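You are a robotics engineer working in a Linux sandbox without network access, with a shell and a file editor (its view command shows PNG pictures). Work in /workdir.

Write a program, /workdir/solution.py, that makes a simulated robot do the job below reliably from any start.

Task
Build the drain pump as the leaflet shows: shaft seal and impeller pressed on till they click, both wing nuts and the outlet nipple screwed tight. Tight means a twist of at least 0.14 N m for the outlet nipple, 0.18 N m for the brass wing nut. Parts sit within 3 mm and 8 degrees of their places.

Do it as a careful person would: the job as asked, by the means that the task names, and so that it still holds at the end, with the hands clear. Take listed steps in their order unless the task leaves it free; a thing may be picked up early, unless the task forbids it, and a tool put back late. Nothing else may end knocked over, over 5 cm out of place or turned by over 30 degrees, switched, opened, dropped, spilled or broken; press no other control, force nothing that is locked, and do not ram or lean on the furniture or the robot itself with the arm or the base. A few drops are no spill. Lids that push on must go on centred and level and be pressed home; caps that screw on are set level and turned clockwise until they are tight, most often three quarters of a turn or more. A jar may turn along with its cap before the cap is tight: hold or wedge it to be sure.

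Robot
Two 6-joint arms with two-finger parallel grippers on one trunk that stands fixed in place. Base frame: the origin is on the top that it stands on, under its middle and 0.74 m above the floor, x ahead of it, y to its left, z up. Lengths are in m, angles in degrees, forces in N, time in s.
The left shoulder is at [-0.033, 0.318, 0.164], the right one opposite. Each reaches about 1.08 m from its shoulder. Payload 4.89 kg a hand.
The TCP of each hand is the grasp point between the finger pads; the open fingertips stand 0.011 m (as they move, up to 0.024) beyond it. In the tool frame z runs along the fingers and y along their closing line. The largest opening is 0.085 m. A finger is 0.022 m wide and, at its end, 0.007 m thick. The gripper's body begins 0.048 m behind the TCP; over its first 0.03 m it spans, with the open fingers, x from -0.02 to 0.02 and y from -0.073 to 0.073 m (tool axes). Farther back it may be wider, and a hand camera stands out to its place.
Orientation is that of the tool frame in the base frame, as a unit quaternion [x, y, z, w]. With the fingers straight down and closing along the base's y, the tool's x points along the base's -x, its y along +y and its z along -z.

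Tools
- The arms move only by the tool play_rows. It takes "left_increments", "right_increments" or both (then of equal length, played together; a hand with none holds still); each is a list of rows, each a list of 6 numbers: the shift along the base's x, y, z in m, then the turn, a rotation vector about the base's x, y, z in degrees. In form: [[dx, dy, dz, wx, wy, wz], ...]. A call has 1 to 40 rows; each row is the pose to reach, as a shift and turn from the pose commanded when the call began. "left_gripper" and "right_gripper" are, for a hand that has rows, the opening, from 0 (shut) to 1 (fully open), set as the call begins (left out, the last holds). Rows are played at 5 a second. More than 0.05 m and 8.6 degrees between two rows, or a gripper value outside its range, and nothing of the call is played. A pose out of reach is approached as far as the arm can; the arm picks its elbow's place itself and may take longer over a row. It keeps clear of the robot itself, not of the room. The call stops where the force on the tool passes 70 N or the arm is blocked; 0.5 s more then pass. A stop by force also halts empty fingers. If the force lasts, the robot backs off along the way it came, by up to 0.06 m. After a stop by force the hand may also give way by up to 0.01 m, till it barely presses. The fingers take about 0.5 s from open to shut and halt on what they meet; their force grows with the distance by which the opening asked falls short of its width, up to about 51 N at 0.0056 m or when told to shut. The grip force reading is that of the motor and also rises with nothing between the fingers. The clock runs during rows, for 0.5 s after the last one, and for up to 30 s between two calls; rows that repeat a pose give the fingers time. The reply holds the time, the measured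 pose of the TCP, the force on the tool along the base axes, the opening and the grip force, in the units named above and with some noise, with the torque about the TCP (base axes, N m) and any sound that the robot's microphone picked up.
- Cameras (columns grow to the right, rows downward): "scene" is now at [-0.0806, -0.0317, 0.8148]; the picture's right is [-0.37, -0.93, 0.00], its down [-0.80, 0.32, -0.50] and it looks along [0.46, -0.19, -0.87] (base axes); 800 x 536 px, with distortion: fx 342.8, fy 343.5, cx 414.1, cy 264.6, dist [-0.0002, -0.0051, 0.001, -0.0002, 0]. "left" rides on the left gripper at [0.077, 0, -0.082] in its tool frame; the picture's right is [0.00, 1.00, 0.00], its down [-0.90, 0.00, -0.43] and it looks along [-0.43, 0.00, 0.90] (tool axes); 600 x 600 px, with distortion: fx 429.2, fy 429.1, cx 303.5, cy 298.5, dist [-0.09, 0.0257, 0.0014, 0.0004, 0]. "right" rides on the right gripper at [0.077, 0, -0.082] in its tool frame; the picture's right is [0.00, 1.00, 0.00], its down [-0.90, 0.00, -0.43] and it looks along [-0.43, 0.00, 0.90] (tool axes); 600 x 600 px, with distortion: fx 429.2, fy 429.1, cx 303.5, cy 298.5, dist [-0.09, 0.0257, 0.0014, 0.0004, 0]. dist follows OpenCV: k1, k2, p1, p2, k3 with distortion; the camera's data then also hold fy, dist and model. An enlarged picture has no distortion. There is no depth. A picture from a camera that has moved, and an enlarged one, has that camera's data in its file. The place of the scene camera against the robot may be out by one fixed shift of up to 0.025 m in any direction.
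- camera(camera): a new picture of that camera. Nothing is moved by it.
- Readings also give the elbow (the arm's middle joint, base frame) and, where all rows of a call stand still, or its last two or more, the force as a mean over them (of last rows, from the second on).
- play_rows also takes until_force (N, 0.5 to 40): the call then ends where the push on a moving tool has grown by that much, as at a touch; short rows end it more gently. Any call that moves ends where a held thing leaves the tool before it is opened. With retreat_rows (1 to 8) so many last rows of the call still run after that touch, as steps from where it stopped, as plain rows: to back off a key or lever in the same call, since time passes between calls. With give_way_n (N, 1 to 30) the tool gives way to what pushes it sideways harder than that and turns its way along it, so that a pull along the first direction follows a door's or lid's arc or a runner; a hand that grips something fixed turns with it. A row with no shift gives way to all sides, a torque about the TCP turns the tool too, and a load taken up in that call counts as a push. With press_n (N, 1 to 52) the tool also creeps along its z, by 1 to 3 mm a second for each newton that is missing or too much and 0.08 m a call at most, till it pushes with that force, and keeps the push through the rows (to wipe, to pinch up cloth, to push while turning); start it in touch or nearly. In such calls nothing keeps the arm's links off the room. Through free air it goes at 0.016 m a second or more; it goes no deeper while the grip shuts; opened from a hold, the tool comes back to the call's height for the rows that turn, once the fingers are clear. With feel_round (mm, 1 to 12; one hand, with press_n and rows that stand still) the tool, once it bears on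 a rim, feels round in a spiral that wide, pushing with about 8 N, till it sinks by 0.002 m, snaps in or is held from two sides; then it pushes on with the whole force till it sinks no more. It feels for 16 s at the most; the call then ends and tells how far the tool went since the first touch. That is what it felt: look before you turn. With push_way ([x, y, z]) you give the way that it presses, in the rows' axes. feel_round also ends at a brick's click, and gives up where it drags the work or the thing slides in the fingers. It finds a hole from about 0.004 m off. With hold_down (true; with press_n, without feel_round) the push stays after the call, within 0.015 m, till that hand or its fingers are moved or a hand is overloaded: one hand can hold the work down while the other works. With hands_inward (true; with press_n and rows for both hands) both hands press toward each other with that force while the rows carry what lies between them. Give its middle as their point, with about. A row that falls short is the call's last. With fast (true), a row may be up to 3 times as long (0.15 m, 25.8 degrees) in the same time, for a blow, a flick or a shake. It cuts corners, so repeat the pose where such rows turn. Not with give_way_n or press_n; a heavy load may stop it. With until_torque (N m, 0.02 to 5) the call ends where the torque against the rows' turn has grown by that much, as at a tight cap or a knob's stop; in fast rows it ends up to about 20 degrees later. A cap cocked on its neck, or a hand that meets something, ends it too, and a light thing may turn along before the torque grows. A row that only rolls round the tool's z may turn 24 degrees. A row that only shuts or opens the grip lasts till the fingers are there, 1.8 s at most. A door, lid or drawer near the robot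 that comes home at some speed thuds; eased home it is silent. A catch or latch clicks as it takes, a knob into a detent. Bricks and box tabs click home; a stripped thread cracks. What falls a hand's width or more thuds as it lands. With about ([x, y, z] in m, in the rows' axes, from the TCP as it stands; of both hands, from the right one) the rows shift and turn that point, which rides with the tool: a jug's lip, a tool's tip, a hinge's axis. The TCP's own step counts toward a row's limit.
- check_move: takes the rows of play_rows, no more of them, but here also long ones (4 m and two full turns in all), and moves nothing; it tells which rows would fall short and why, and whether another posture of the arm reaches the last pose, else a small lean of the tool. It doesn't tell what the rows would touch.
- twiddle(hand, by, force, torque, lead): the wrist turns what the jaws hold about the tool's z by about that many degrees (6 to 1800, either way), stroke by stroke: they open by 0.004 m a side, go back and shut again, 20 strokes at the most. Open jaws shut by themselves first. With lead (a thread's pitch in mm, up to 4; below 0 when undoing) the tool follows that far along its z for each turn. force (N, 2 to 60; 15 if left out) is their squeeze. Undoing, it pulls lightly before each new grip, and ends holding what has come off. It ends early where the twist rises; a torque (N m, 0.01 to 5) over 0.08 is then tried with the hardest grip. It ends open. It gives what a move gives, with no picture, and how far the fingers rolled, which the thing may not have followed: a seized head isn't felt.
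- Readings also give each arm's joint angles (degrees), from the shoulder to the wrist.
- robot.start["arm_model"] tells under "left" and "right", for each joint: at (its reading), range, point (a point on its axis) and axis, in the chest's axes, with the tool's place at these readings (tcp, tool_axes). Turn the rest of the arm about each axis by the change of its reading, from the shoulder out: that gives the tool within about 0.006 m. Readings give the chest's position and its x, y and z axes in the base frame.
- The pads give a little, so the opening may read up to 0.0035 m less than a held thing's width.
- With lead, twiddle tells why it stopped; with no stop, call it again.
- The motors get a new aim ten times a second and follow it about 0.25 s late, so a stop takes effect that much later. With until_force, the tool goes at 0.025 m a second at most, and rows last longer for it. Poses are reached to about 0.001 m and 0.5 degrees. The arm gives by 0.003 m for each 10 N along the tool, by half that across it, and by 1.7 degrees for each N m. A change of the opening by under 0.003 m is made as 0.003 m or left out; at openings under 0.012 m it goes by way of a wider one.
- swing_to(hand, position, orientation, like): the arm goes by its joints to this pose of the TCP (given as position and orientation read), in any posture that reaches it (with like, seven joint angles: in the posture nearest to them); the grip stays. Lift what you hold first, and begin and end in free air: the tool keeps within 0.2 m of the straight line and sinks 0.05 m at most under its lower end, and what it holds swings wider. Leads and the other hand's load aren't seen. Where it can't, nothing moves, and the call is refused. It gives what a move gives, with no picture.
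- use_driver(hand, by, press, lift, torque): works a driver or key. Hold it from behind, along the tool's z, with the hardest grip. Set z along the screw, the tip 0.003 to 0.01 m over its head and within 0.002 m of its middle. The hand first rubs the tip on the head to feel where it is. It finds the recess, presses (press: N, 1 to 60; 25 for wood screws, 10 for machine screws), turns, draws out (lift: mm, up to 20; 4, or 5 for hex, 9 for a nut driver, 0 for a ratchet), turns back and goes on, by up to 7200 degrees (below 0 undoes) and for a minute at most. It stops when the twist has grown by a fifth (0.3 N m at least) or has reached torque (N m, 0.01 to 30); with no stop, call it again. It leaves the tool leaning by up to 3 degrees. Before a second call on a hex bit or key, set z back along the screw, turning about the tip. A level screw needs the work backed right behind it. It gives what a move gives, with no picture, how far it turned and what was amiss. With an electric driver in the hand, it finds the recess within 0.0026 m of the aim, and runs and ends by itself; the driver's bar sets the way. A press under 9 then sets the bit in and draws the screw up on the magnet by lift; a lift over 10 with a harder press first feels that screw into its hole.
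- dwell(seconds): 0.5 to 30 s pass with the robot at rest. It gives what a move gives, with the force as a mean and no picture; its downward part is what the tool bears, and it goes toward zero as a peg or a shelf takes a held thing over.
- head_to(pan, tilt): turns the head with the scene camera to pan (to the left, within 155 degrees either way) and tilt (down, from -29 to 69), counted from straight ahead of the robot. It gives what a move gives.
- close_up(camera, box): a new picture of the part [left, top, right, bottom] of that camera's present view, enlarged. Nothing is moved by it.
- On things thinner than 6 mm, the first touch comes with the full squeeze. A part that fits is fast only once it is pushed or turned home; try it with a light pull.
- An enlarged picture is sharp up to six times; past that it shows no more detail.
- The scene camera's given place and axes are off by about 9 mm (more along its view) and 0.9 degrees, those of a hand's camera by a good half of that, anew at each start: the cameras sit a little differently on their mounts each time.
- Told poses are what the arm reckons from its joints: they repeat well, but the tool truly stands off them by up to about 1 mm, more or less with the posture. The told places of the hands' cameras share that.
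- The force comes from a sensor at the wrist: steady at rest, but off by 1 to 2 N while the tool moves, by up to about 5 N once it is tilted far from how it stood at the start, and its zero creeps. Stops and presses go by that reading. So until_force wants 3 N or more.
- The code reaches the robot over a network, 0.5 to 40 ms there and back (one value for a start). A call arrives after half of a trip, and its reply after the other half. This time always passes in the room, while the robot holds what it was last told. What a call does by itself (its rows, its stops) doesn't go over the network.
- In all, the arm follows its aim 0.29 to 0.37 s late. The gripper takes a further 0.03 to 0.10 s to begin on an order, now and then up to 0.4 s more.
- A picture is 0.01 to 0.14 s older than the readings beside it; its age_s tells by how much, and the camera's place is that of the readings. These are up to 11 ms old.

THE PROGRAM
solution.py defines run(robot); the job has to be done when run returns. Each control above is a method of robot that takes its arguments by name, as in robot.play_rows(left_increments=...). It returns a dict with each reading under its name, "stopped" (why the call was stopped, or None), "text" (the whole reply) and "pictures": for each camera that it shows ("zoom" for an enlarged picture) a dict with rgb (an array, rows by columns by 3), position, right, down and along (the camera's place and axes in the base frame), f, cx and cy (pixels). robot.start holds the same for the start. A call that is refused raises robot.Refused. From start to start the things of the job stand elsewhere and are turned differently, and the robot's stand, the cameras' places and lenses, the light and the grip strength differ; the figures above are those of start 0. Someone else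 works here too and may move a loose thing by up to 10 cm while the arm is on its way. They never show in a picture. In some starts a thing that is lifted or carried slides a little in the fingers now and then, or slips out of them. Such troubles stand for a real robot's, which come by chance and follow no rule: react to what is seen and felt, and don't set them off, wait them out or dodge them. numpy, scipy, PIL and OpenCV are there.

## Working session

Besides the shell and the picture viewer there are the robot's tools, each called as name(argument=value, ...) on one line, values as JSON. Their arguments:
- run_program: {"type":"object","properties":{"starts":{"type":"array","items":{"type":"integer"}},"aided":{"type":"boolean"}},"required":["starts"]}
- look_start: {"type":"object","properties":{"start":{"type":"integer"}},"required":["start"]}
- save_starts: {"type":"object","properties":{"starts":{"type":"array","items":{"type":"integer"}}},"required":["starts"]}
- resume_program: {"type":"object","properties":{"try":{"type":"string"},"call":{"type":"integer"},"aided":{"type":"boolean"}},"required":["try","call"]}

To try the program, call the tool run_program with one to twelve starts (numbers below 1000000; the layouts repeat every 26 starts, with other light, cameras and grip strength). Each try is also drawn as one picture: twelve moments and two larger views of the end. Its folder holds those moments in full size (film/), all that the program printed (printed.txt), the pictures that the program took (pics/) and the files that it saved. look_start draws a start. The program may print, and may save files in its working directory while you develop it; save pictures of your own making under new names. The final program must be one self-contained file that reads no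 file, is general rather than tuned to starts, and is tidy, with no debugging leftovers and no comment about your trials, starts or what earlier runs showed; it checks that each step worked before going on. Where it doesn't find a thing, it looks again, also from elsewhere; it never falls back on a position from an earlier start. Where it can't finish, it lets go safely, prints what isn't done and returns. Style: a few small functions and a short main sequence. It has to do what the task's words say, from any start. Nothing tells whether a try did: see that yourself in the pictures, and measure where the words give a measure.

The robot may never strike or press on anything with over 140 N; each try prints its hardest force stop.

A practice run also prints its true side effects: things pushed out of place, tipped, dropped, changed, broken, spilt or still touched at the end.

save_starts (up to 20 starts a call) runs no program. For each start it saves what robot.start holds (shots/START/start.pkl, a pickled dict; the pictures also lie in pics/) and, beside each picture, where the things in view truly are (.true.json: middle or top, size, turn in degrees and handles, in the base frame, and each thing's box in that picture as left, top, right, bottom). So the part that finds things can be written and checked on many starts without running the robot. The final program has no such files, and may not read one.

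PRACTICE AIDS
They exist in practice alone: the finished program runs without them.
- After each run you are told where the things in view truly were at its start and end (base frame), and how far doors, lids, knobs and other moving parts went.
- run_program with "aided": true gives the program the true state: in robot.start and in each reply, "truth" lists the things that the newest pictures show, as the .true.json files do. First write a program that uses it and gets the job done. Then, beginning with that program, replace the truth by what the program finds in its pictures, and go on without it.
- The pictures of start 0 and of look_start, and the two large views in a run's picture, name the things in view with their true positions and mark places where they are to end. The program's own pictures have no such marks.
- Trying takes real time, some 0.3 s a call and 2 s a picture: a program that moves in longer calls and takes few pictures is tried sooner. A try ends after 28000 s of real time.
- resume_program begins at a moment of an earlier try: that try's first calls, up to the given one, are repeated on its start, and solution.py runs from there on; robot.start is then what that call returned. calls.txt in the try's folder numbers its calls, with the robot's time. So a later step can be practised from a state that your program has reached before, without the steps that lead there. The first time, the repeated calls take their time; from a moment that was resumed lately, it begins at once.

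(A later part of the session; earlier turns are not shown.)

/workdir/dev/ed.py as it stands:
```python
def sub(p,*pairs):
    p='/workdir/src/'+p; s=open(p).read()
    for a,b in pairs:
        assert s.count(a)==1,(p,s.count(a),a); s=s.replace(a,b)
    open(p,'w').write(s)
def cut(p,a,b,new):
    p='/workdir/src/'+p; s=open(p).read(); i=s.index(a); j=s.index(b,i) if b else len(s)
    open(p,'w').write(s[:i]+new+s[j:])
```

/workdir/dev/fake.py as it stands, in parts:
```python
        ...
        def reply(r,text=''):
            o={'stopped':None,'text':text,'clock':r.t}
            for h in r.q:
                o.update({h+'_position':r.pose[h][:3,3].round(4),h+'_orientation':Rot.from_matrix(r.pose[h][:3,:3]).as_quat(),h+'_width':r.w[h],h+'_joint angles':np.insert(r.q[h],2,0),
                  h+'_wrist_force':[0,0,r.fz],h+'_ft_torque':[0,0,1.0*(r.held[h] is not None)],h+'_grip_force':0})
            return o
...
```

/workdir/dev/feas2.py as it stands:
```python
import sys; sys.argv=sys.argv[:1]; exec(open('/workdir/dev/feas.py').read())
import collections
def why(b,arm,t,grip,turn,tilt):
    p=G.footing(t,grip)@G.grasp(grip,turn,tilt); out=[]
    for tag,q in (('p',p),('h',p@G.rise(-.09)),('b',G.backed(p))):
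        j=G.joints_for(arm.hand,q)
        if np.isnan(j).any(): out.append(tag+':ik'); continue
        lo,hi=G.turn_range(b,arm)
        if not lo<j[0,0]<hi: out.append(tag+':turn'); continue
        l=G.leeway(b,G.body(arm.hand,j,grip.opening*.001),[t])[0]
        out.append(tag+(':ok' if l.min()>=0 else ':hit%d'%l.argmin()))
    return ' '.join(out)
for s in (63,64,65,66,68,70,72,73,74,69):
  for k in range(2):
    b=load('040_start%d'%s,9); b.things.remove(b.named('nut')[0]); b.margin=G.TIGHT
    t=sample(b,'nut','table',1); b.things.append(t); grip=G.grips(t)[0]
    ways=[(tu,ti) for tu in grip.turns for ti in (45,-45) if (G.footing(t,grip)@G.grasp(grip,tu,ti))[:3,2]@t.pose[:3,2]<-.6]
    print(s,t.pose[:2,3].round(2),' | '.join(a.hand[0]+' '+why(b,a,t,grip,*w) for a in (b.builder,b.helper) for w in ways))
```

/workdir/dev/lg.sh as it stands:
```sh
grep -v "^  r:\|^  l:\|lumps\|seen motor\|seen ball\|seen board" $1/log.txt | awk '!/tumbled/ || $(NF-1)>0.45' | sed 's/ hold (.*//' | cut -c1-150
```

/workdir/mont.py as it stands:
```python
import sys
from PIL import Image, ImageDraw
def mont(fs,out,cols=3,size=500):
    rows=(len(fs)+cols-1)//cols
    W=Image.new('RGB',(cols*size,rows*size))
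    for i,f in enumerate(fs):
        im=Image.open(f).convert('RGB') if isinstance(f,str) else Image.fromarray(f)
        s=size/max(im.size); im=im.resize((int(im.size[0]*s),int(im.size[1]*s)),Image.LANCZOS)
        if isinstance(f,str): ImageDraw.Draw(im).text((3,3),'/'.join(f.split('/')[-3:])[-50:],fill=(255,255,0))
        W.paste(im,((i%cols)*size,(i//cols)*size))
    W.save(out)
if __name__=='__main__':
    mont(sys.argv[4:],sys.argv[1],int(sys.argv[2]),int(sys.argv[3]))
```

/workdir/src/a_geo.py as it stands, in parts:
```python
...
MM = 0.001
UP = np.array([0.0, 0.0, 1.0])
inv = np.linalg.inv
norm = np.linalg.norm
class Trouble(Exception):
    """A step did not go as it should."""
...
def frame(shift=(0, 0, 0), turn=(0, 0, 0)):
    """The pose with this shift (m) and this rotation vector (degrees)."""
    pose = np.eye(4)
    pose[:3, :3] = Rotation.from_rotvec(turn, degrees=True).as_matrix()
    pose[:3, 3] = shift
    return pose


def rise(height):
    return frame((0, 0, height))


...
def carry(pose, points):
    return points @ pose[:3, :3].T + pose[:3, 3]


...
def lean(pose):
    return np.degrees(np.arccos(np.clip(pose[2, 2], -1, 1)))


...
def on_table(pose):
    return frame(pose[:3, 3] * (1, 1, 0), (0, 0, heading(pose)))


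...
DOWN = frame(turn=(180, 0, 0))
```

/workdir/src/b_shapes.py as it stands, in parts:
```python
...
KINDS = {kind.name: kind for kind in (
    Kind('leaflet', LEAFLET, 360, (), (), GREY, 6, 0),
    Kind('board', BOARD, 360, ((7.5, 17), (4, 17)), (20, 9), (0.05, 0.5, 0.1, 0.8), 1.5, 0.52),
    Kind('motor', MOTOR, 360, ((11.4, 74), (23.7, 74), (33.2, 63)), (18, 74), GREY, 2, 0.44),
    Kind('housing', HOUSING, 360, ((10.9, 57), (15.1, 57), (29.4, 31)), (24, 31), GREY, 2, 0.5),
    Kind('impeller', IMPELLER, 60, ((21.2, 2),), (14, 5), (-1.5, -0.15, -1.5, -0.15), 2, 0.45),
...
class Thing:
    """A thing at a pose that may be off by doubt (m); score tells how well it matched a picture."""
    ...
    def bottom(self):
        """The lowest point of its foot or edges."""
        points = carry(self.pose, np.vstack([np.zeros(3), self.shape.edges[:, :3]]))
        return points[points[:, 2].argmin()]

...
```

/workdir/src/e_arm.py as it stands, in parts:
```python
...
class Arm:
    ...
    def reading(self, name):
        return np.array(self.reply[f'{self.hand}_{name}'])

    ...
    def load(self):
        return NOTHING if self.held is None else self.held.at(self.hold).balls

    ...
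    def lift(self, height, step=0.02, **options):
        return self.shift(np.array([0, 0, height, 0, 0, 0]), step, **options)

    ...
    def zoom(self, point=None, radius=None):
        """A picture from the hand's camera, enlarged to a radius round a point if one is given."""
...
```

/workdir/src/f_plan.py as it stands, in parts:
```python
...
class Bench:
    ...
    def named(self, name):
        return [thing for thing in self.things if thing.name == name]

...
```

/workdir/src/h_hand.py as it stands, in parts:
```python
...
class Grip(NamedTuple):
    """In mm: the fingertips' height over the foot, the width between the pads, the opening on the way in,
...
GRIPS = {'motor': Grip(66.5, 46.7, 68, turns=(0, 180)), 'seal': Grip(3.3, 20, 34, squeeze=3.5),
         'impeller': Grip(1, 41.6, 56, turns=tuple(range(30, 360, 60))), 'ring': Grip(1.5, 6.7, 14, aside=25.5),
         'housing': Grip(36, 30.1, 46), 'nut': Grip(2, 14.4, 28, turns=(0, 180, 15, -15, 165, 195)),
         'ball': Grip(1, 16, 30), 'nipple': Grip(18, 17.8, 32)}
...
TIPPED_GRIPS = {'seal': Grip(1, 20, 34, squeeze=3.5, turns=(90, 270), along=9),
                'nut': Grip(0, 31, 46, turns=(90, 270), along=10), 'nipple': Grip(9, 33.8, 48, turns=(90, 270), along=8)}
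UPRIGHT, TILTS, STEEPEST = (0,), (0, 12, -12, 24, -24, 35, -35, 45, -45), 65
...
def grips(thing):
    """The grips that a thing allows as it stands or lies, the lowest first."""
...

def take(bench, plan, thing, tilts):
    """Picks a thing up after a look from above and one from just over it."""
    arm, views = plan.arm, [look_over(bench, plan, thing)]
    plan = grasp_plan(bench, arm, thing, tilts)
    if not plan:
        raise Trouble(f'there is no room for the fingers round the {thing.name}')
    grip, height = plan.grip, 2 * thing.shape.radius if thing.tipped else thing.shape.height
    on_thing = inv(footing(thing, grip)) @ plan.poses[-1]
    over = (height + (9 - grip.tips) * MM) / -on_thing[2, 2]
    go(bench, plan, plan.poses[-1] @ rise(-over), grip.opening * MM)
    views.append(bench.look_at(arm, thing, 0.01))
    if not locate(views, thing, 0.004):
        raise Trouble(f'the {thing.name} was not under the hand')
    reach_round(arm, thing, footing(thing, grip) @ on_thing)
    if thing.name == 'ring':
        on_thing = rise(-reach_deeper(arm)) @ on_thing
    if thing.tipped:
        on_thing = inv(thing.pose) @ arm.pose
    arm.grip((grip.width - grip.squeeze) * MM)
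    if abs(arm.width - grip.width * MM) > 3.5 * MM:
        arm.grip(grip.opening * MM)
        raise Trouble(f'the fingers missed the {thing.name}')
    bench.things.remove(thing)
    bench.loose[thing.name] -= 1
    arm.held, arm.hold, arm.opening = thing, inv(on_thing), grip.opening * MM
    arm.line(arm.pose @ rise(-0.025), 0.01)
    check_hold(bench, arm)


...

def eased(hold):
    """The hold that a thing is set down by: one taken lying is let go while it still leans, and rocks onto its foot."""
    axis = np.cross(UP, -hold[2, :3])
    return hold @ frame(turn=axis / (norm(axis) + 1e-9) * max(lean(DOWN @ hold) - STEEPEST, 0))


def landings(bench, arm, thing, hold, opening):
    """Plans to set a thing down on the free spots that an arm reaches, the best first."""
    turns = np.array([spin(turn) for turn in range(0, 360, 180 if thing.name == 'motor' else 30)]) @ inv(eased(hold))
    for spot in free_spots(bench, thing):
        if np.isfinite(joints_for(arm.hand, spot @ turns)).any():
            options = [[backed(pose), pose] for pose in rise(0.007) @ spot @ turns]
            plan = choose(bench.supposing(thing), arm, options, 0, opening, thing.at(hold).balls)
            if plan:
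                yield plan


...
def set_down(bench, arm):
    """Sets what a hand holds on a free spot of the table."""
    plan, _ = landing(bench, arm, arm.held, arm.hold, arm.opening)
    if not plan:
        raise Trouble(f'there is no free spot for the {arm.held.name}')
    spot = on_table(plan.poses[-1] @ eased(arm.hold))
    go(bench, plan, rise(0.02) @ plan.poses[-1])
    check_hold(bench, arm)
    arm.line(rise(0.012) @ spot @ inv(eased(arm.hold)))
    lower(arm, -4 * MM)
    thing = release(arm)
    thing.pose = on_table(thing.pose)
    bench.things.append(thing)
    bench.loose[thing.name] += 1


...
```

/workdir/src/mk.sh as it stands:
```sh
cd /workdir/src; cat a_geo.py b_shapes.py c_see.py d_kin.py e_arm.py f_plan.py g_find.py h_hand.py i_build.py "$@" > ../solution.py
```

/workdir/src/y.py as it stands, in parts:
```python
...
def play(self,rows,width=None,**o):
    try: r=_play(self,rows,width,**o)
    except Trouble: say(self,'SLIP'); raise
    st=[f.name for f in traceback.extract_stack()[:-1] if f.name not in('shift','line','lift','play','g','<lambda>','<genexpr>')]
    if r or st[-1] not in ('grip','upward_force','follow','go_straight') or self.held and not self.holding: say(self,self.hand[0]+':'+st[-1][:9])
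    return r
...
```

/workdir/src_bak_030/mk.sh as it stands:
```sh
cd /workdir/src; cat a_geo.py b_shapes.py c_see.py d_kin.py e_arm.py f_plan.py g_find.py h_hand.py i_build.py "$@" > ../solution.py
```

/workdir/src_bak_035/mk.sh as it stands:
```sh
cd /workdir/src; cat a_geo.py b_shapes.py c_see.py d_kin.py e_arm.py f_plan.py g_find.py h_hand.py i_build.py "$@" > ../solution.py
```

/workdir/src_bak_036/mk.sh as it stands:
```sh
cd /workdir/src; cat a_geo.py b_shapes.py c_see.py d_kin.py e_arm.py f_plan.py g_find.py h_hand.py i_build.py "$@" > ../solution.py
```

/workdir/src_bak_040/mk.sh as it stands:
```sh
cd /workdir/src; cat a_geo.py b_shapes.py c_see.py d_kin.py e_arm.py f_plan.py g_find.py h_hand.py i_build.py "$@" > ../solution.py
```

```bash
cd /workdir && sh dev/lg.sh runs/046_start66 | grep -v "seen nipple\|tumbled" | head -120
```

```text
STEP 11 stage call 238 t=0 cpu=0
SCENE nut ('table', 2, 0, 60, 30) 50 call 238 t=0
   track nut True (432.8 -709.2 0.0 | 122.5 lean 0.0) share 0.85 o001_nut
   track nut True (432.9 -709.2 0.0 | 122.3 lean 0.0) share 0.79 o002_nut
   holds nut True (432.9 -708.9 25.6 | 122.0 lean 0.0) share 0.94 o003_held
DROP at (500.4 -659.7 60.2 | 2.1 lean 50.2)
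  SLIP      #251 t=376 (500.8 -679.0 76.3 | 2.5 lean 129.7) w=27.5 g=0 F=[0.9 1.6 0.3] T=[-0.19  0.1   0.11]  
   seen nut (504.3 -576.5 0.0 | 14.3 lean 0.0) doubt 0.012 score 0.74
   track nipple True (543.8 -531.6 0.0 | -0.0 lean 0.0) share 0.92 o004_nipple
   track nut True (504.2 -577.3 0.0 | 14.1 lean 0.0) share 0.76 o005_nut
   track nut True (504.3 -577.1 0.0 | 14.6 lean 0.0) share 0.75 o006_nut
   holds nut True (504.1 -577.1 24.6 | 14.1 lean 0.0) share 0.81 o007_held
RECOVERED nut t=402
SCENE nut ('table', 2, 0, 110, 30) 30 call 267 t=402
DROP at (560.0 -630.0 109.8 | -46.0 lean 30.1)
  SLIP      #269 t=407 (551.0 -639.2 132.4 | -45.2 lean 29.8) w=27.5 g=0 F=[ 0.2  0.6 -0.4] T=[-0.06  0.   -0.03]  heard: thud
   track nut True (630.4 -552.9 12.1 | 133.9 lean 126.0) share 0.70 o009_nut
   seen nut (630.4 -552.9 12.1 | 133.9 lean 126.0) doubt 0.012 score 0.77
   track nut True (631.2 -552.7 12.4 | 137.3 lean 125.9) share 0.70 o010_nut
   track nut True (631.0 -552.4 12.2 | 134.9 lean 125.6) share 0.69 o011_nut
   holds nut True (631.1 -552.9 37.6 | 134.5 lean 128.3) share 0.77 o012_held
   holds nut True (649.9 -569.6 27.2 | 136.6 lean 62.9) share 0.80 o013_held
   track nut False (650.0 -570.1 0.0 | -141.6 lean 0.0) share 0.18 o014_nut
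TROUBLE the nut was not where it had been seen ['_again', 'fetch', 'take', 'look_over', 'inspect']
   track nut True (658.4 -562.7 12.0 | 140.7 lean 126.0) share 0.81 o016_nut
   seen nut (658.4 -562.7 12.0 | 140.7 lean 126.0) doubt 0.012 score 0.83
   track nut True (658.1 -562.1 12.5 | 141.5 lean 126.1) share 0.69 o017_nut
   track nut True (658.5 -561.8 12.5 | 141.2 lean 126.0) share 0.69 o018_nut
   holds nut True (658.0 -562.0 37.8 | 141.5 lean 128.4) share 0.79 o019_held
   holds nut True (650.6 -569.7 27.3 | 143.3 lean 63.2) share 0.85 o020_held
   track nut False (662.2 -557.5 0.0 | -169.2 lean 0.0) share 0.32 o021_nut
TROUBLE the nut was not where it had been seen ['_again', 'fetch', 'take', 'look_over', 'inspect']
   track nut True (657.2 -561.2 12.5 | 140.1 lean 127.9) share 0.74 o023_nut
   seen nut (657.2 -561.2 12.5 | 140.1 lean 127.9) doubt 0.012 score 0.76
   track nut True (657.2 -560.7 12.4 | 140.9 lean 126.6) share 0.69 o024_nut
   track nut True (657.6 -560.2 12.8 | 142.3 lean 126.3) share 0.73 o025_nut
   holds nut True (657.7 -560.5 37.6 | 142.5 lean 128.1) share 0.83 o026_held
   holds nut True (650.3 -569.0 27.1 | 145.5 lean 63.5) share 0.88 o027_held
   track nut False (670.1 -556.1 0.0 | 174.2 lean 0.0) share 0.24 o028_nut
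TROUBLE the nut was not where it had been seen ['_again', 'fetch', 'take', 'look_over', 'inspect']
   track nut True (656.1 -560.9 12.9 | -32.9 lean 127.1) share 0.72 o030_nut
   seen nut (656.1 -560.9 12.9 | -32.9 lean 127.1) doubt 0.012 score 0.76
   track nut True (656.8 -560.9 12.7 | -30.5 lean 126.0) share 0.65 o031_nut
   track nut True (656.7 -560.8 12.0 | -32.9 lean 126.2) share 0.74 o032_nut
   holds nut True (656.3 -561.1 37.5 | -33.4 lean 128.3) share 0.75 o033_held
   holds nut True (649.7 -570.1 26.4 | -33.1 lean 63.7) share 0.87 o034_held
   track nut False (670.9 -556.0 0.0 | 10.7 lean 0.0) share 0.23 o035_nut
TROUBLE the nut was not where it had been seen ['_again', 'fetch', 'take', 'look_over', 'inspect']
   track nut True (657.3 -561.2 12.3 | 146.1 lean 127.5) share 0.73 o037_nut
   seen nut (657.3 -561.2 12.3 | 146.1 lean 127.5) doubt 0.012 score 0.79
   track nut True (657.3 -560.9 11.9 | 148.1 lean 123.8) share 0.68 o038_nut
   track nut True (657.3 -560.6 12.0 | 147.5 lean 125.8) share 0.64 o039_nut
   holds nut True (657.6 -561.3 37.5 | 146.7 lean 128.3) share 0.77 o040_held
   holds nut True (650.0 -570.0 27.0 | 147.3 lean 63.3) share 0.90 o041_held
   track nut False (649.1 -546.3 4.3 | -70.0 lean 0.0) share 0.32 o042_nut
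TROUBLE the nut was not where it had been seen ['_again', 'fetch', 'take', 'look_over', 'inspect']
   track nut True (655.5 -560.3 12.3 | -34.3 lean 127.6) share 0.72 o044_nut
   seen nut (655.5 -560.3 12.3 | -34.3 lean 127.6) doubt 0.012 score 0.78
   track nut True (655.4 -560.2 12.0 | -34.3 lean 126.5) share 0.69 o045_nut
   track nut True (655.9 -559.7 12.8 | -35.6 lean 126.8) share 0.69 o046_nut
   holds nut True (655.1 -561.2 37.5 | -37.5 lean 128.2) share 0.83 o047_held
   holds nut True (649.7 -569.1 27.0 | -38.6 lean 63.8) share 0.86 o048_held
   track nut False (654.1 -549.3 0.0 | 105.3 lean 0.0) share 0.29 o049_nut
TROUBLE the nut was not where it had been seen ['_again', 'fetch', 'take', 'look_over', 'inspect']
   track nut True (658.2 -562.9 12.4 | 140.2 lean 126.8) share 0.72 o051_nut
   seen nut (658.2 -562.9 12.4 | 140.2 lean 126.8) doubt 0.012 score 0.78
   track nut True (658.0 -562.4 11.9 | 138.9 lean 124.1) share 0.74 o052_nut
   track nut True (658.1 -562.5 11.9 | 140.5 lean 126.0) share 0.65 o053_nut
   holds nut True (657.2 -563.4 36.4 | 140.6 lean 126.9) share 0.76 o054_held
   holds nut True (650.2 -568.9 26.3 | 141.0 lean 61.1) share 0.80 o055_held
   track nut False (671.2 -559.1 0.0 | -169.5 lean 0.0) share 0.24 o056_nut
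TROUBLE the nut was not where it had been seen ['_again', 'fetch', 'take', 'look_over', 'inspect']
   track nut True (657.4 -563.2 12.5 | 143.0 lean 128.0) share 0.77 o058_nut
   seen nut (657.4 -563.2 12.5 | 143.0 lean 128.0) doubt 0.012 score 0.76
   track nut True (657.2 -563.0 12.0 | 143.2 lean 126.4) share 0.67 o059_nut
   track nut True (657.6 -562.5 12.4 | 144.2 lean 126.0) share 0.71 o060_nut
   holds nut True (657.6 -562.9 37.5 | 143.2 lean 128.0) share 0.80 o061_held
   holds nut True (649.8 -569.7 26.9 | 145.8 lean 63.6) share 0.89 o062_held
   track nut False (670.4 -555.4 0.0 | 179.6 lean 0.0) share 0.27 o063_nut
TROUBLE the nut was not where it had been seen ['_again', 'fetch', 'take', 'look_over', 'inspect']
   track nut True (656.8 -560.3 12.9 | -33.3 lean 128.5) share 0.78 o065_nut
   seen nut (656.8 -560.3 12.9 | -33.3 lean 128.5) doubt 0.012 score 0.80
   track nut True (656.9 -560.2 12.8 | -30.5 lean 126.0) share 0.69 o066_nut
   track nut True (657.1 -559.8 12.9 | -30.8 lean 126.2) share 0.72 o067_nut
   holds nut True (656.6 -560.2 36.8 | -31.1 lean 128.5) share 0.79 o068_held
   holds nut True (650.0 -570.2 27.6 | -27.7 lean 63.8) share 0.86 o069_held
   track nut False (648.6 -547.8 0.0 | 14.5 lean 0.0) share 0.29 o070_nut
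TROUBLE the nut was not where it had been seen ['_again', 'fetch', 'take', 'look_over', 'inspect']
```

```bash
cd /workdir && python3 - <<'E'
import sys; sys.path.insert(0,'dev')
from ed import *
cut('h_hand.py',"def eased(","def landings(",'''def eased(hold):
    """The hold that a thing is set down by. One taken lying is let go while it still leans, and rocks onto its foot;
    one taken on its head is first laid on its side."""
    axis, left = np.cross(UP, -hold[2, :3]), lean(DOWN @ hold) - STEEPEST
    return hold @ frame(turn=axis / norm(axis) * (left if left < 50 else 90)) @ rise(-5 * MM) if left > 0 else hold


''')
sub('h_hand.py',("""    thing.pose = on_table(thing.pose)
    bench.things.append""","""    thing.pose = rise(-thing.bottom[2]) @ thing.pose if lean(thing.pose) > 60 else on_table(thing.pose)
    bench.things.append"""))
E
sh src/mk.sh x_dbg.py y.py z.py
```

```text
(no output)
```

resume_program(try="040_start66", call=238)

```text
start 66: the program ran to its end; ended at 1243 s after 517 calls; force stops 2, the hardest at 70 N; side effects: none; picture: runs/047_start66/film.png
truly, at the start (base frame, m): drain pump motor middle [0.379, -0.487, 0.056], turned -21.0 degrees; sealing ring middle [0.087, -0.075, 0.022], turned -63.0 degrees; pump housing middle [0.706, -0.511, 0.029], turned 172.0 degrees; shaft seal middle [0.23, -0.141, 0.006], turned 83.0 degrees; impeller middle [0.278, -0.351, 0.007], turned 1.0 degrees; brass wing nut middle [0.336, -0.316, 0.009], turned 177.0 degrees; brass wing nut middle [0.433, -0.71, 0.009], turned 122.0 degrees; outlet nipple middle [0.544, -0.532, 0.02], turned 144.0 degrees; leaflet middle [0.491, -0.151, 0.133], turned -44.0 degrees
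truly, at the end (base frame, m): drain pump motor middle [0.377, -0.486, 0.056], turned -21.0 degrees; sealing ring middle [0.377, -0.486, 0.069], turned 59.0 degrees; pump housing middle [0.369, -0.506, 0.1], turned -21.0 degrees; check ball middle [0.131, -0.274, 0.008], turned -134.0 degrees; impeller middle [0.377, -0.486, 0.091], turned -92.0 degrees; brass wing nut middle [0.328, -0.467, 0.113], turned -112.0 degrees; brass wing nut middle [0.439, -0.474, 0.016], turned -20.0 degrees; outlet nipple middle [0.544, -0.532, 0.02], turned 144.0 degrees; leaflet middle [0.491, -0.151, 0.133], turned -44.0 degrees
END t=1243 pics=182 cpu=242 ['nut ok8', 'nut ok4', 'nut ok6', 'nut FAILED']
```

```bash
cd /workdir && sh dev/lg.sh runs/047_start66 | grep -v "seen nipple\|tumbled" | head -90
```

```text
STEP 11 stage call 238 t=0 cpu=0
SCENE nut ('table', 2, 0, 60, 30) 50 call 238 t=0
   track nut True (432.8 -709.1 0.0 | 122.3 lean 0.0) share 0.87 o001_nut
   track nut True (432.9 -709.2 0.0 | 122.3 lean 0.0) share 0.78 o002_nut
   holds nut True (432.4 -709.0 25.4 | 122.1 lean 0.0) share 0.89 o003_held
DROP at (500.1 -660.1 60.3 | 2.3 lean 49.9)
  SLIP      #251 t=376 (500.4 -679.6 76.5 | 2.0 lean 129.8) w=27.5 g=0 F=[0.9 1.2 0.1] T=[-0.14  0.11  0.1 ]  
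   track nut True (505.2 -683.3 15.0 | -142.9 lean 123.1) share 0.65 o005_nut
   seen nut (505.2 -683.3 15.0 | -142.9 lean 123.1) doubt 0.012 score 0.68
   track nut True (504.6 -683.4 12.9 | -146.4 lean 124.7) share 0.72 o006_nut
   track nut True (504.7 -683.6 12.8 | -146.4 lean 123.5) share 0.74 o007_nut
   holds nut True (504.4 -683.4 37.9 | -147.3 lean 128.1) share 0.80 o008_held
   holds nut True (500.7 -660.2 31.1 | 144.7 lean 90.3) share 0.79 o009_held
   track nipple True (544.2 -530.9 0.0 | -5.0 lean 0.0) share 0.96 o010_nipple
   track nut True (500.4 -664.5 7.4 | 142.6 lean 90.4) share 0.61 o011_nut
   track nut True (500.1 -664.4 7.3 | 144.5 lean 88.8) share 0.72 o012_nut
   holds nut False (500.1 -665.6 25.9 | 152.0 lean 109.3) share 0.07 o013_held
   holds nut False (498.8 -661.3 23.6 | -60.0 lean 44.6) share 0.02 o014_held
   track nut False (484.6 -661.2 7.1 | -22.8 lean 0.0) share 0.31 o015_nut
TROUBLE the nut was not where it had been seen ['_again', 'fetch', 'take', 'look_over', 'inspect']
   track nut True (488.6 -661.6 12.4 | -39.9 lean 127.8) share 0.77 o017_nut
   seen nut (488.6 -661.6 12.4 | -39.9 lean 127.8) doubt 0.012 score 0.81
   track nut True (488.4 -661.3 13.0 | -36.8 lean 125.8) share 0.80 o018_nut
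   track nut True (488.6 -661.3 12.3 | -38.6 lean 125.7) share 0.75 o019_nut
   holds nut True (488.5 -661.1 37.9 | -39.2 lean 126.1) share 0.82 o020_held
   holds nut True (500.5 -660.0 31.1 | -35.6 lean 92.5) share 0.75 o021_held
   track nut True (496.6 -659.1 7.7 | -34.0 lean 91.8) share 0.67 o022_nut
   track nut True (496.5 -659.3 7.5 | -35.0 lean 90.8) share 0.79 o023_nut
TROUBLE the fingers missed the nut ['_again', 'fetch', 'make_handy', 'relocate', 'take']
   track nut False (505.2 -637.2 0.0 | 12.0 lean 0.0) share 0.41 o024_nut
TROUBLE the nut was not where it had been seen ['_again', 'fetch', 'make_handy', 'relocate', 'take', 'look_over', 'inspect']
   seen nut (506.4 -636.9 0.0 | 0.2 lean 0.0) doubt 0.012 score 0.47
   track nut False (503.9 -633.9 7.9 | -4.8 lean 0.0) share 0.33 o025_nut
TROUBLE the nut was not where it had been seen ['_again', 'fetch', 'take', 'look_over', 'inspect']
   track nut True (504.1 -638.8 12.3 | 171.4 lean 126.3) share 0.82 o027_nut
   seen nut (504.1 -638.8 12.3 | 171.4 lean 126.3) doubt 0.012 score 0.76
   track nut True (504.9 -639.3 12.1 | 172.6 lean 126.3) share 0.68 o028_nut
   track nut True (505.0 -638.6 12.7 | 174.7 lean 125.9) share 0.69 o029_nut
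   holds nut True (505.0 -638.6 37.1 | 173.8 lean 125.8) share 0.82 o030_held
   holds nut True (499.4 -660.6 31.8 | 148.9 lean 92.1) share 0.79 o031_held
   track nut True (503.8 -661.3 7.7 | 150.4 lean 91.9) share 0.61 o032_nut
   track nut True (503.8 -660.9 7.4 | 148.7 lean 90.5) share 0.84 o033_nut
TROUBLE the fingers missed the nut ['_again', 'fetch', 'make_handy', 'relocate', 'take']
   track nut False (493.7 -684.2 1.5 | 150.8 lean 11.6) share 0.52 o034_nut
TROUBLE the nut was not where it had been seen ['_again', 'fetch', 'make_handy', 'relocate', 'take', 'look_over', 'inspect']
   seen nut (494.6 -683.7 0.0 | 142.1 lean 0.0) doubt 0.012 score 0.47
   track nut False (499.0 -682.9 0.0 | 178.4 lean 0.0) share 0.27 o035_nut
TROUBLE the nut was not where it had been seen ['_again', 'fetch', 'take', 'look_over', 'inspect']
   track nut True (495.6 -682.7 12.5 | 170.0 lean 128.3) share 0.74 o037_nut
   seen nut (495.6 -682.7 12.5 | 170.0 lean 128.3) doubt 0.012 score 0.79
   track nut True (495.4 -682.6 11.6 | 169.5 lean 123.2) share 0.72 o038_nut
   track nut True (495.4 -682.6 11.6 | 169.2 lean 123.4) share 0.76 o039_nut
   holds nut True (494.9 -682.3 36.1 | 169.0 lean 127.5) share 0.90 o040_held
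   holds nut True (501.1 -659.9 31.9 | 137.8 lean 90.9) share 0.79 o041_held
   track nut True (501.7 -662.6 7.5 | 135.6 lean 90.9) share 0.66 o042_nut
   track nut True (501.6 -662.3 7.3 | 137.5 lean 89.9) share 0.73 o043_nut
TROUBLE the fingers missed the nut ['_again', 'fetch', 'make_handy', 'relocate', 'take']
   track nut True (514.4 -665.4 0.0 | 174.2 lean 0.0) share 0.68 o044_nut
   track nut True (514.4 -665.2 0.0 | 173.3 lean 0.0) share 0.73 o045_nut
   holds nut True (514.2 -664.8 25.2 | 173.4 lean 0.0) share 0.89 o046_held
   holds nut True (500.2 -660.7 26.9 | 173.4 lean 0.0) share 0.87 o047_held
   track nut True (499.9 -659.6 0.0 | 173.5 lean 0.0) share 0.94 o048_nut
   track nut True (499.9 -659.5 0.0 | 173.5 lean 0.0) share 0.82 o049_nut
   holds nut True (500.3 -659.9 24.3 | 173.3 lean 0.0) share 0.87 o050_held
RECOVERED nut t=725
SCENE nut ('table', 2, 0, 110, 30) 30 call 449 t=725
DROP at (529.1 -630.1 110.6 | -156.9 lean 30.0)
  SLIP      #451 t=730 (523.9 -617.7 133.7 | -156.7 lean 29.8) w=27.5 g=0 F=[-0.5  0.2 -0.8] T=[-0.05 -0.11  0.02]  heard: thud
   track nut True (566.2 -718.0 7.4 | 45.4 lean 90.1) share 0.78 o052_nut
   seen nut (566.2 -718.0 7.4 | 45.4 lean 90.1) doubt 0.012 score 0.78
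   track nut True (566.0 -717.2 7.4 | 46.5 lean 90.1) share 0.79 o053_nut
   track nut True (566.1 -717.3 7.4 | 46.8 lean 90.0) share 0.73 o054_nut
TROUBLE the fingers missed the nut ['_again', 'fetch', 'make_handy', 'relocate', 'take']
   track nut False (582.3 -737.5 0.0 | -138.0 lean 0.0) share 0.35 o055_nut
TROUBLE the nut was not where it had been seen ['_again', 'fetch', 'make_handy', 'relocate', 'take', 'look_over', 'inspect']
   seen nut (583.4 -741.9 0.0 | 32.4 lean 0.0) doubt 0.012 score 0.56
   track nut False (594.7 -737.9 0.0 | 61.4 lean 0.0) share 0.26 o056_nut
TROUBLE the nut was not where it had been seen ['_again', 'fetch', 'take', 'look_over', 'inspect']
   track nut True (580.6 -735.9 12.6 | 29.5 lean 126.4) share 0.73 o058_nut
   seen nut (580.6 -735.9 12.6 | 29.5 lean 126.4) doubt 0.012 score 0.71
   track nut True (580.4 -736.8 11.6 | 30.1 lean 123.3) share 0.66 o059_nut
   track nut True (580.4 -736.6 11.7 | 27.6 lean 122.7) share 0.62 o060_nut
   holds nut True (579.8 -736.5 37.6 | 26.4 lean 127.0) share 0.75 o061_held
   holds nut True (559.7 -630.0 31.0 | -5.9 lean 91.7) share 0.76 o062_held
   track nut True (563.3 -633.0 7.7 | -12.4 lean 91.9) share 0.67 o063_nut
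   track nut True (563.0 -633.3 7.5 | -10.3 lean 90.8) share 0.69 o064_nut
TROUBLE the fingers missed the nut ['_again', 'fetch', 'make_handy', 'relocate', 'take']
   track nut True (559.6 -621.3 0.0 | 130.9 lean 0.0) share 0.73 o065_nut
   track nut True (559.7 -621.3 0.0 | 132.0 lean 0.0) share 0.74 o066_nut
   holds nut True (559.5 -621.8 25.4 | 131.7 lean 0.0) share 0.88 o067_held
```

```bash
cd /workdir && grep -A2 "o054_nut" runs/047_start66/log.txt | cut -c1-150; grep -n "SCENE\|force on the tool pass\|70 N\|RECOV" runs/047_start66/log.txt | cut -c1-250; awk '/SCENE nut \(.pump/{p=1} p' runs/047_start66/log.txt | grep -v "lumps\|tumbled\|seen [nmb][iobo][pta]" | cut -c1-230 | head -40
```

```text
   track nut True (566.1 -717.3 7.4 | 46.8 lean 90.0) share 0.73 o054_nut
  r:reach_rou #465 t=758 (558.5 -710.5 27.3 | 136.6 lean 0.1) w=46.4 g=0 F=[ 0.5 -0.3  0. ] T=[0.04 0.06 0.02]  
  r:reach_rou #466 t=758 (558.6 -710.6 24.2 | 137.0 lean 0.1) w=46.4 g=0 F=[-0.1 -0.4  0.3] T=[ 0.06 -0.02  0.02]  
2:SCENE nut ('table', 2, 0, 60, 30) 50 call 238 t=0
35:  r:grip    #286 t=444 (495.1 -673.4 24.0 | -125.7 lean 0.1) w=28.4 g=0 F=[ 0.2  0.1 -0.3] T=[-0.02  0.05  0.01] stopped in row 1 (right hand): the force on the tool passed its limit at 70 N (the readings are from 
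153:RECOVERED nut t=725
154:SCENE nut ('table', 2, 0, 110, 30) 30 call 449 t=725
221:RECOVERED nut t=880
222:SCENE nut ('table', 0, 0, 40, 30) 44 call 542 t=880
298:  r:grip    #643 t=1072 (551.6 -640.8 24.0 | -112.0 lean 0.1) w=3.2 g=39 F=[ 0.4 -0.5  0.4] T=[0.07 0.02 0.02] stopped in row 2 (right hand): the force on the tool passed its limit at 70 N (the readings are from 
318:RECOVERED nut t=1107
319:SCENE nut ('pump', 52, 35, 110, 0) 0 call 673 t=1107
SCENE nut ('pump', 52, 35, 110, 0) 0 call 673 t=1107
DROP at (439.0 -473.0 109.8 | 159.3 lean 0.2)
  SLIP      #675 t=1113 (438.8 -473.0 135.2 | 158.8 lean 0.2) w=27.5 g=0 F=[-0.1 -0.3  0.5] T=[ 0.04 -0.01  0.02]  heard: thud
  r:free_hand #676 t=1115 (438.5 -473.0 199.6 | 158.8 lean 0.2) w=27.5 g=0 F=[ 0.3  0.2 -0.6] T=[-0.04  0.04  0.  ]  
  r:release #678 t=1118 (438.5 -472.8 249.4 | 158.8 lean 0.2) w=27.5 g=0 F=[-0.1  0.1 -0.4] T=[-0.03 -0.02  0.  ]  
  l:free_hand #679 t=1119 (254.7 152.3 420.1 | 150.0 lean 0.3) w=85.1 g=0 F=[ 0.3  0.3 -0.6] T=[-0.02  0.02 -0.01]  
   track nut True (439.8 -474.0 6.0 | 159.7 lean 0.0) share 0.76 o103_nut
   seen nut (439.8 -474.0 6.0 | 159.7 lean 0.0) doubt 0.012 score 0.77
   track nut True (439.1 -473.7 6.0 | 160.4 lean 0.0) share 0.73 o104_nut
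TROUBLE neither hand can move the nut ['_again', 'fetch', 'make_handy', 'relocate']
  r:free_hand #686 t=1133 (452.2 -460.9 200.6 | 45.1 lean 0.2) w=84.8 g=0 F=[ 0.1 -0.1 -0.3] T=[ 0.01  0.04 -0.01]  
  l:free_hand #687 t=1134 (254.7 152.3 420.1 | 150.0 lean 0.3) w=85.1 g=0 F=[ 0.1  0.2 -0.5] T=[-0.01 -0.01 -0.01]  
   track nut True (438.4 -474.2 6.0 | 160.4 lean 0.0) share 0.73 o106_nut
   seen nut (438.4 -474.2 6.0 | 160.4 lean 0.0) doubt 0.012 score 0.77
   track nut True (439.0 -473.8 6.0 | -19.7 lean 0.0) share 0.82 o107_nut
TROUBLE neither hand can move the nut ['_again', 'fetch', 'make_handy', 'relocate']
  r:free_hand #694 t=1146 (454.4 -465.3 200.2 | 29.9 lean 0.3) w=84.8 g=0 F=[ 0.3  0.1 -0.4] T=[-0.02  0.04 -0.01]  
  l:free_hand #695 t=1147 (254.7 152.3 420.1 | 150.0 lean 0.3) w=85.1 g=0 F=[ 0.1  0.4 -0.4] T=[-0.04 -0.02 -0.01]  
   track nut True (438.4 -474.3 6.0 | 160.4 lean 0.0) share 0.75 o109_nut
   seen nut (438.4 -474.3 6.0 | 160.4 lean 0.0) doubt 0.012 score 0.78
   track nut True (438.8 -473.6 6.0 | 160.2 lean 0.0) share 0.82 o110_nut
TROUBLE neither hand can move the nut ['_again', 'fetch', 'make_handy', 'relocate']
  r:free_hand #702 t=1159 (453.7 -465.7 199.6 | 30.3 lean 0.3) w=84.8 g=0 F=[ 0.2 -0.3 -0.4] T=[0.05 0.04 0.  ]  
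  l:free_hand #703 t=1160 (254.7 152.3 420.1 | 150.0 lean 0.3) w=85.1 g=0 F=[ 0.4  0.1 -0.5] T=[ 0.    0.03 -0.01]  
   track nut True (438.6 -474.0 6.0 | 160.6 lean 0.0) share 0.71 o112_nut
   seen nut (438.6 -474.0 6.0 | 160.6 lean 0.0) doubt 0.012 score 0.78
   track nut True (439.0 -473.9 6.0 | 160.3 lean 0.0) share 0.85 o113_nut
TROUBLE neither hand can move the nut ['_again', 'fetch', 'make_handy', 'relocate']
  r:free_hand #710 t=1172 (454.1 -465.1 200.4 | 29.8 lean 0.3) w=84.8 g=0 F=[ 0.2 -0.2 -0.2] T=[0.02 0.03 0.  ]  
  l:free_hand #711 t=1173 (254.7 152.3 420.1 | 150.0 lean 0.3) w=85.1 g=0 F=[ 0.2  0.3 -0.5] T=[-0.03  0.   -0.01]  
   track nut True (438.4 -474.1 6.0 | -19.4 lean 0.0) share 0.69 o115_nut
   seen nut (438.4 -474.1 6.0 | -19.4 lean 0.0) doubt 0.012 score 0.79
   track nut True (439.0 -473.7 6.0 | -19.8 lean 0.0) share 0.86 o116_nut
TROUBLE neither hand can move the nut ['_again', 'fetch', 'make_handy', 'relocate']
  r:free_hand #718 t=1184 (453.8 -465.1 199.8 | 30.1 lean 0.1) w=84.8 g=0 F=[ 0.   0.1 -0.2] T=[0.   0.01 0.  ]  
  l:free_hand #719 t=1185 (254.7 152.3 420.1 | 150.0 lean 0.3) w=85.1 g=0 F=[ 0.4  0.3 -0.4] T=[-0.03  0.04 -0.01]  
   track nut True (438.5 -474.4 6.0 | 160.5 lean 0.0) share 0.72 o118_nut
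   seen nut (438.5 -474.4 6.0 | 160.5 lean 0.0) doubt 0.012 score 0.80
   track nut True (438.9 -473.9 6.0 | 160.3 lean 0.0) share 0.83 o119_nut
TROUBLE neither hand can move the nut ['_again', 'fetch', 'make_handy', 'relocate']
```

```bash
cd /workdir && cat > src/z.py <<'E'
def run(robot):
    arm=Arm(robot,'right'); p=carry(arm.pose,np.array([0,0,.018]))
    arm.lift(.0015)
    for w in (38,33,29,25,20,14,8):
        arm.play(np.zeros((3,6)),w*MM); print(w,round(arm.width*1e3,1),arm.reading('grip_force'),arm.reading('wrist_force'),arm.reply['stopped'])
        cv2.imwrite('g%02d.jpg'%(50-w),arm.zoom(p,.03)['rgb'][...,::-1])
E
sh src/mk.sh z.py
```

```text
(no output)
```

resume_program(try="047_start66", call=466)

```text
start 66: the program ran to its end; ended at 770 s after 15 calls; force stops 1, the hardest at 70 N; side effects: pump nut1 is still touched; picture: runs/048_start66/film.png
truly, at the start (base frame, m): drain pump motor middle [0.379, -0.487, 0.056], turned -21.0 degrees; sealing ring middle [0.087, -0.075, 0.022], turned -63.0 degrees; pump housing middle [0.706, -0.511, 0.029], turned 172.0 degrees; shaft seal middle [0.23, -0.141, 0.006], turned 83.0 degrees; impeller middle [0.278, -0.351, 0.007], turned 1.0 degrees; brass wing nut middle [0.336, -0.316, 0.009], turned 177.0 degrees; brass wing nut middle [0.433, -0.71, 0.009], turned 122.0 degrees; outlet nipple middle [0.544, -0.532, 0.02], turned 144.0 degrees; leaflet middle [0.491, -0.151, 0.133], turned -44.0 degrees
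truly, at the end (base frame, m): drain pump motor middle [0.377, -0.486, 0.056], turned -21.0 degrees; sealing ring middle [0.377, -0.486, 0.069], turned 59.0 degrees; pump housing middle [0.369, -0.506, 0.1], turned -21.0 degrees; check ball middle [0.131, -0.274, 0.008], turned -134.0 degrees; brass wing nut middle [0.56, -0.712, 0.015], turned -147.0 degrees; outlet nipple middle [0.544, -0.532, 0.02], turned 144.0 degrees
38 38.3 0.0 [-0.1 -0.2  0.1] None
33 33.1 0.0 [ 0.4 -0.2  0. ] None
29 29.5 0.2 [ 0.5 -0.3  1.1] None
25 25.2 1.8 [-0.3 -1.1  4.2] None
20 20.0 2.3 [-1.  -1.7  6.7] None
14 14.0 1.2 [-0.5 -1.   1. ] None
8 13.7 24.5 [ 0.3 -0.1 -0.1] None
```

```bash
cd /workdir && python3 mont.py v/m.jpg 4 380 runs/048_start66/g*.jpg
```

```text
(no output)
```

View /workdir/v/m.jpg

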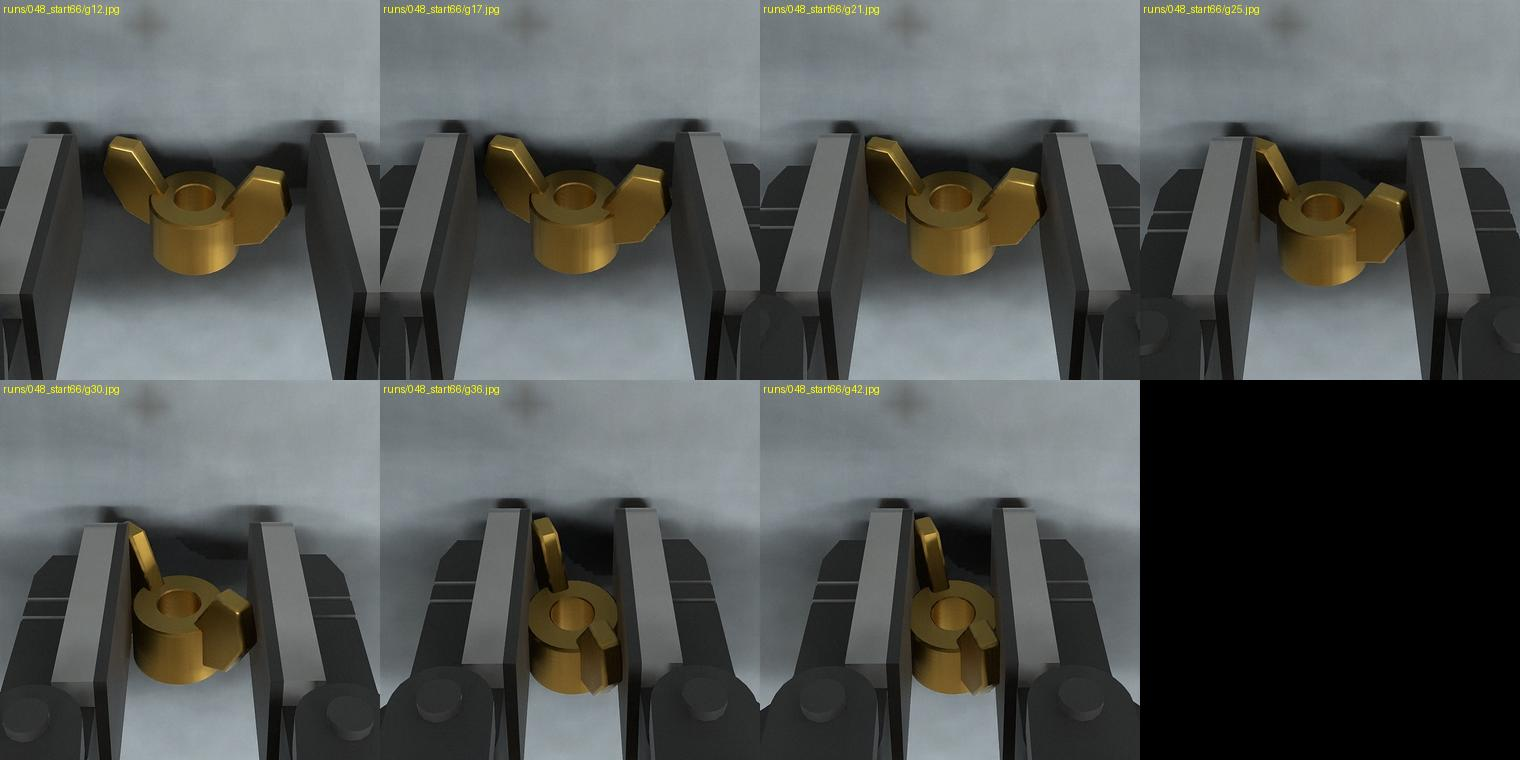

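```bash
cd /workdir && python3 - <<'E'
import sys; sys.path.insert(0,'dev')
from ed import *
sub('h_hand.py',("'nut': Grip(0, 31, 46, turns=(90, 270), along=10)","'nut': Grip(1.2, 31, 46, turns=(90, 270), along=13)"),
("""    arm.grip((grip.width - grip.squeeze) * MM)
    if abs(arm.width - grip.width * MM) > 3.5 * MM:
        arm.grip(grip.opening * MM)
        raise Trouble(f'the fingers missed the {thing.name}')
""","""    close_on(arm, thing, grip)
"""),
("""def take(""",'''def close_on(arm, thing, grip):
    """Shuts the fingers on a thing; slowly on a lying one, which may roll in them to its usual width."""
    for width in np.arange(grip.width - 2, max(grip.width - grip.squeeze, 13), -4) if thing.tipped else ():
        arm.grip(width * MM)
    arm.grip((grip.width - grip.squeeze) * MM)
    if not min(grip.width, GRIPS[thing.name].width) - 3.5 < arm.width / MM < grip.width + 3.5:
        arm.grip(grip.opening * MM)
        raise Trouble(f'the fingers missed the {thing.name}')


def take('''))
E
cat > /tmp/t6.py <<'E'
import sys; sys.argv=sys.argv[:1]; exec(open('/workdir/dev/feas2.py').read().split('for s in (63')[0])
b=load('040_start66',11); b.things.remove(b.named('nut')[0]); b.margin=G.TIGHT
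t=G.Thing(G.KINDS['nut'],G.frame((.439,-.474,.006),(0,0,160.3)),.002); b.things.append(t)
print((G.inv(b.pump.pose)@t.pose)[:3,3])
for grip in G.grips(t):
    for tu in (0,180):
        for ti in (-45,-35,-24,24,35,45): print(grip.tips,tu,ti,why(b,b.builder,t,grip,tu,ti))
E
python3 /tmp/t6.py
```

```text
[0.053 0.034 0.006]
2 0 -45 p:ik h:ik b:ik
2 0 -35 p:ik h:ik b:ik
2 0 -24 p:hit51 h:hit58 b:ok
2 0 24 p:hit56 h:ok b:ok
2 0 35 p:hit58 h:ok b:ok
2 0 45 p:hit58 h:ok b:ok
2 180 -45 p:ik h:ik b:ik
2 180 -35 p:ik h:ik b:ik
2 180 -24 p:ik h:ik b:ik
2 180 24 p:hit51 h:hit59 b:ok
2 180 35 p:ik h:ik b:ik
2 180 45 p:ik h:ik b:ik
11.2 0 -45 p:ik h:ik b:ik
11.2 0 -35 p:ik h:ik b:ik
11.2 0 -24 p:hit51 h:hit58 b:ok
11.2 0 24 p:hit56 h:ok b:ok
11.2 0 35 p:hit58 h:ok b:ok
11.2 0 45 p:hit58 h:ok b:ok
11.2 180 -45 p:ik h:ik b:ik
11.2 180 -35 p:ik h:ik b:ik
11.2 180 -24 p:ik h:ik b:ik
11.2 180 24 p:hit51 h:hit59 b:ok
11.2 180 35 p:ik h:ik b:ik
11.2 180 45 p:ik h:ik b:ik
```

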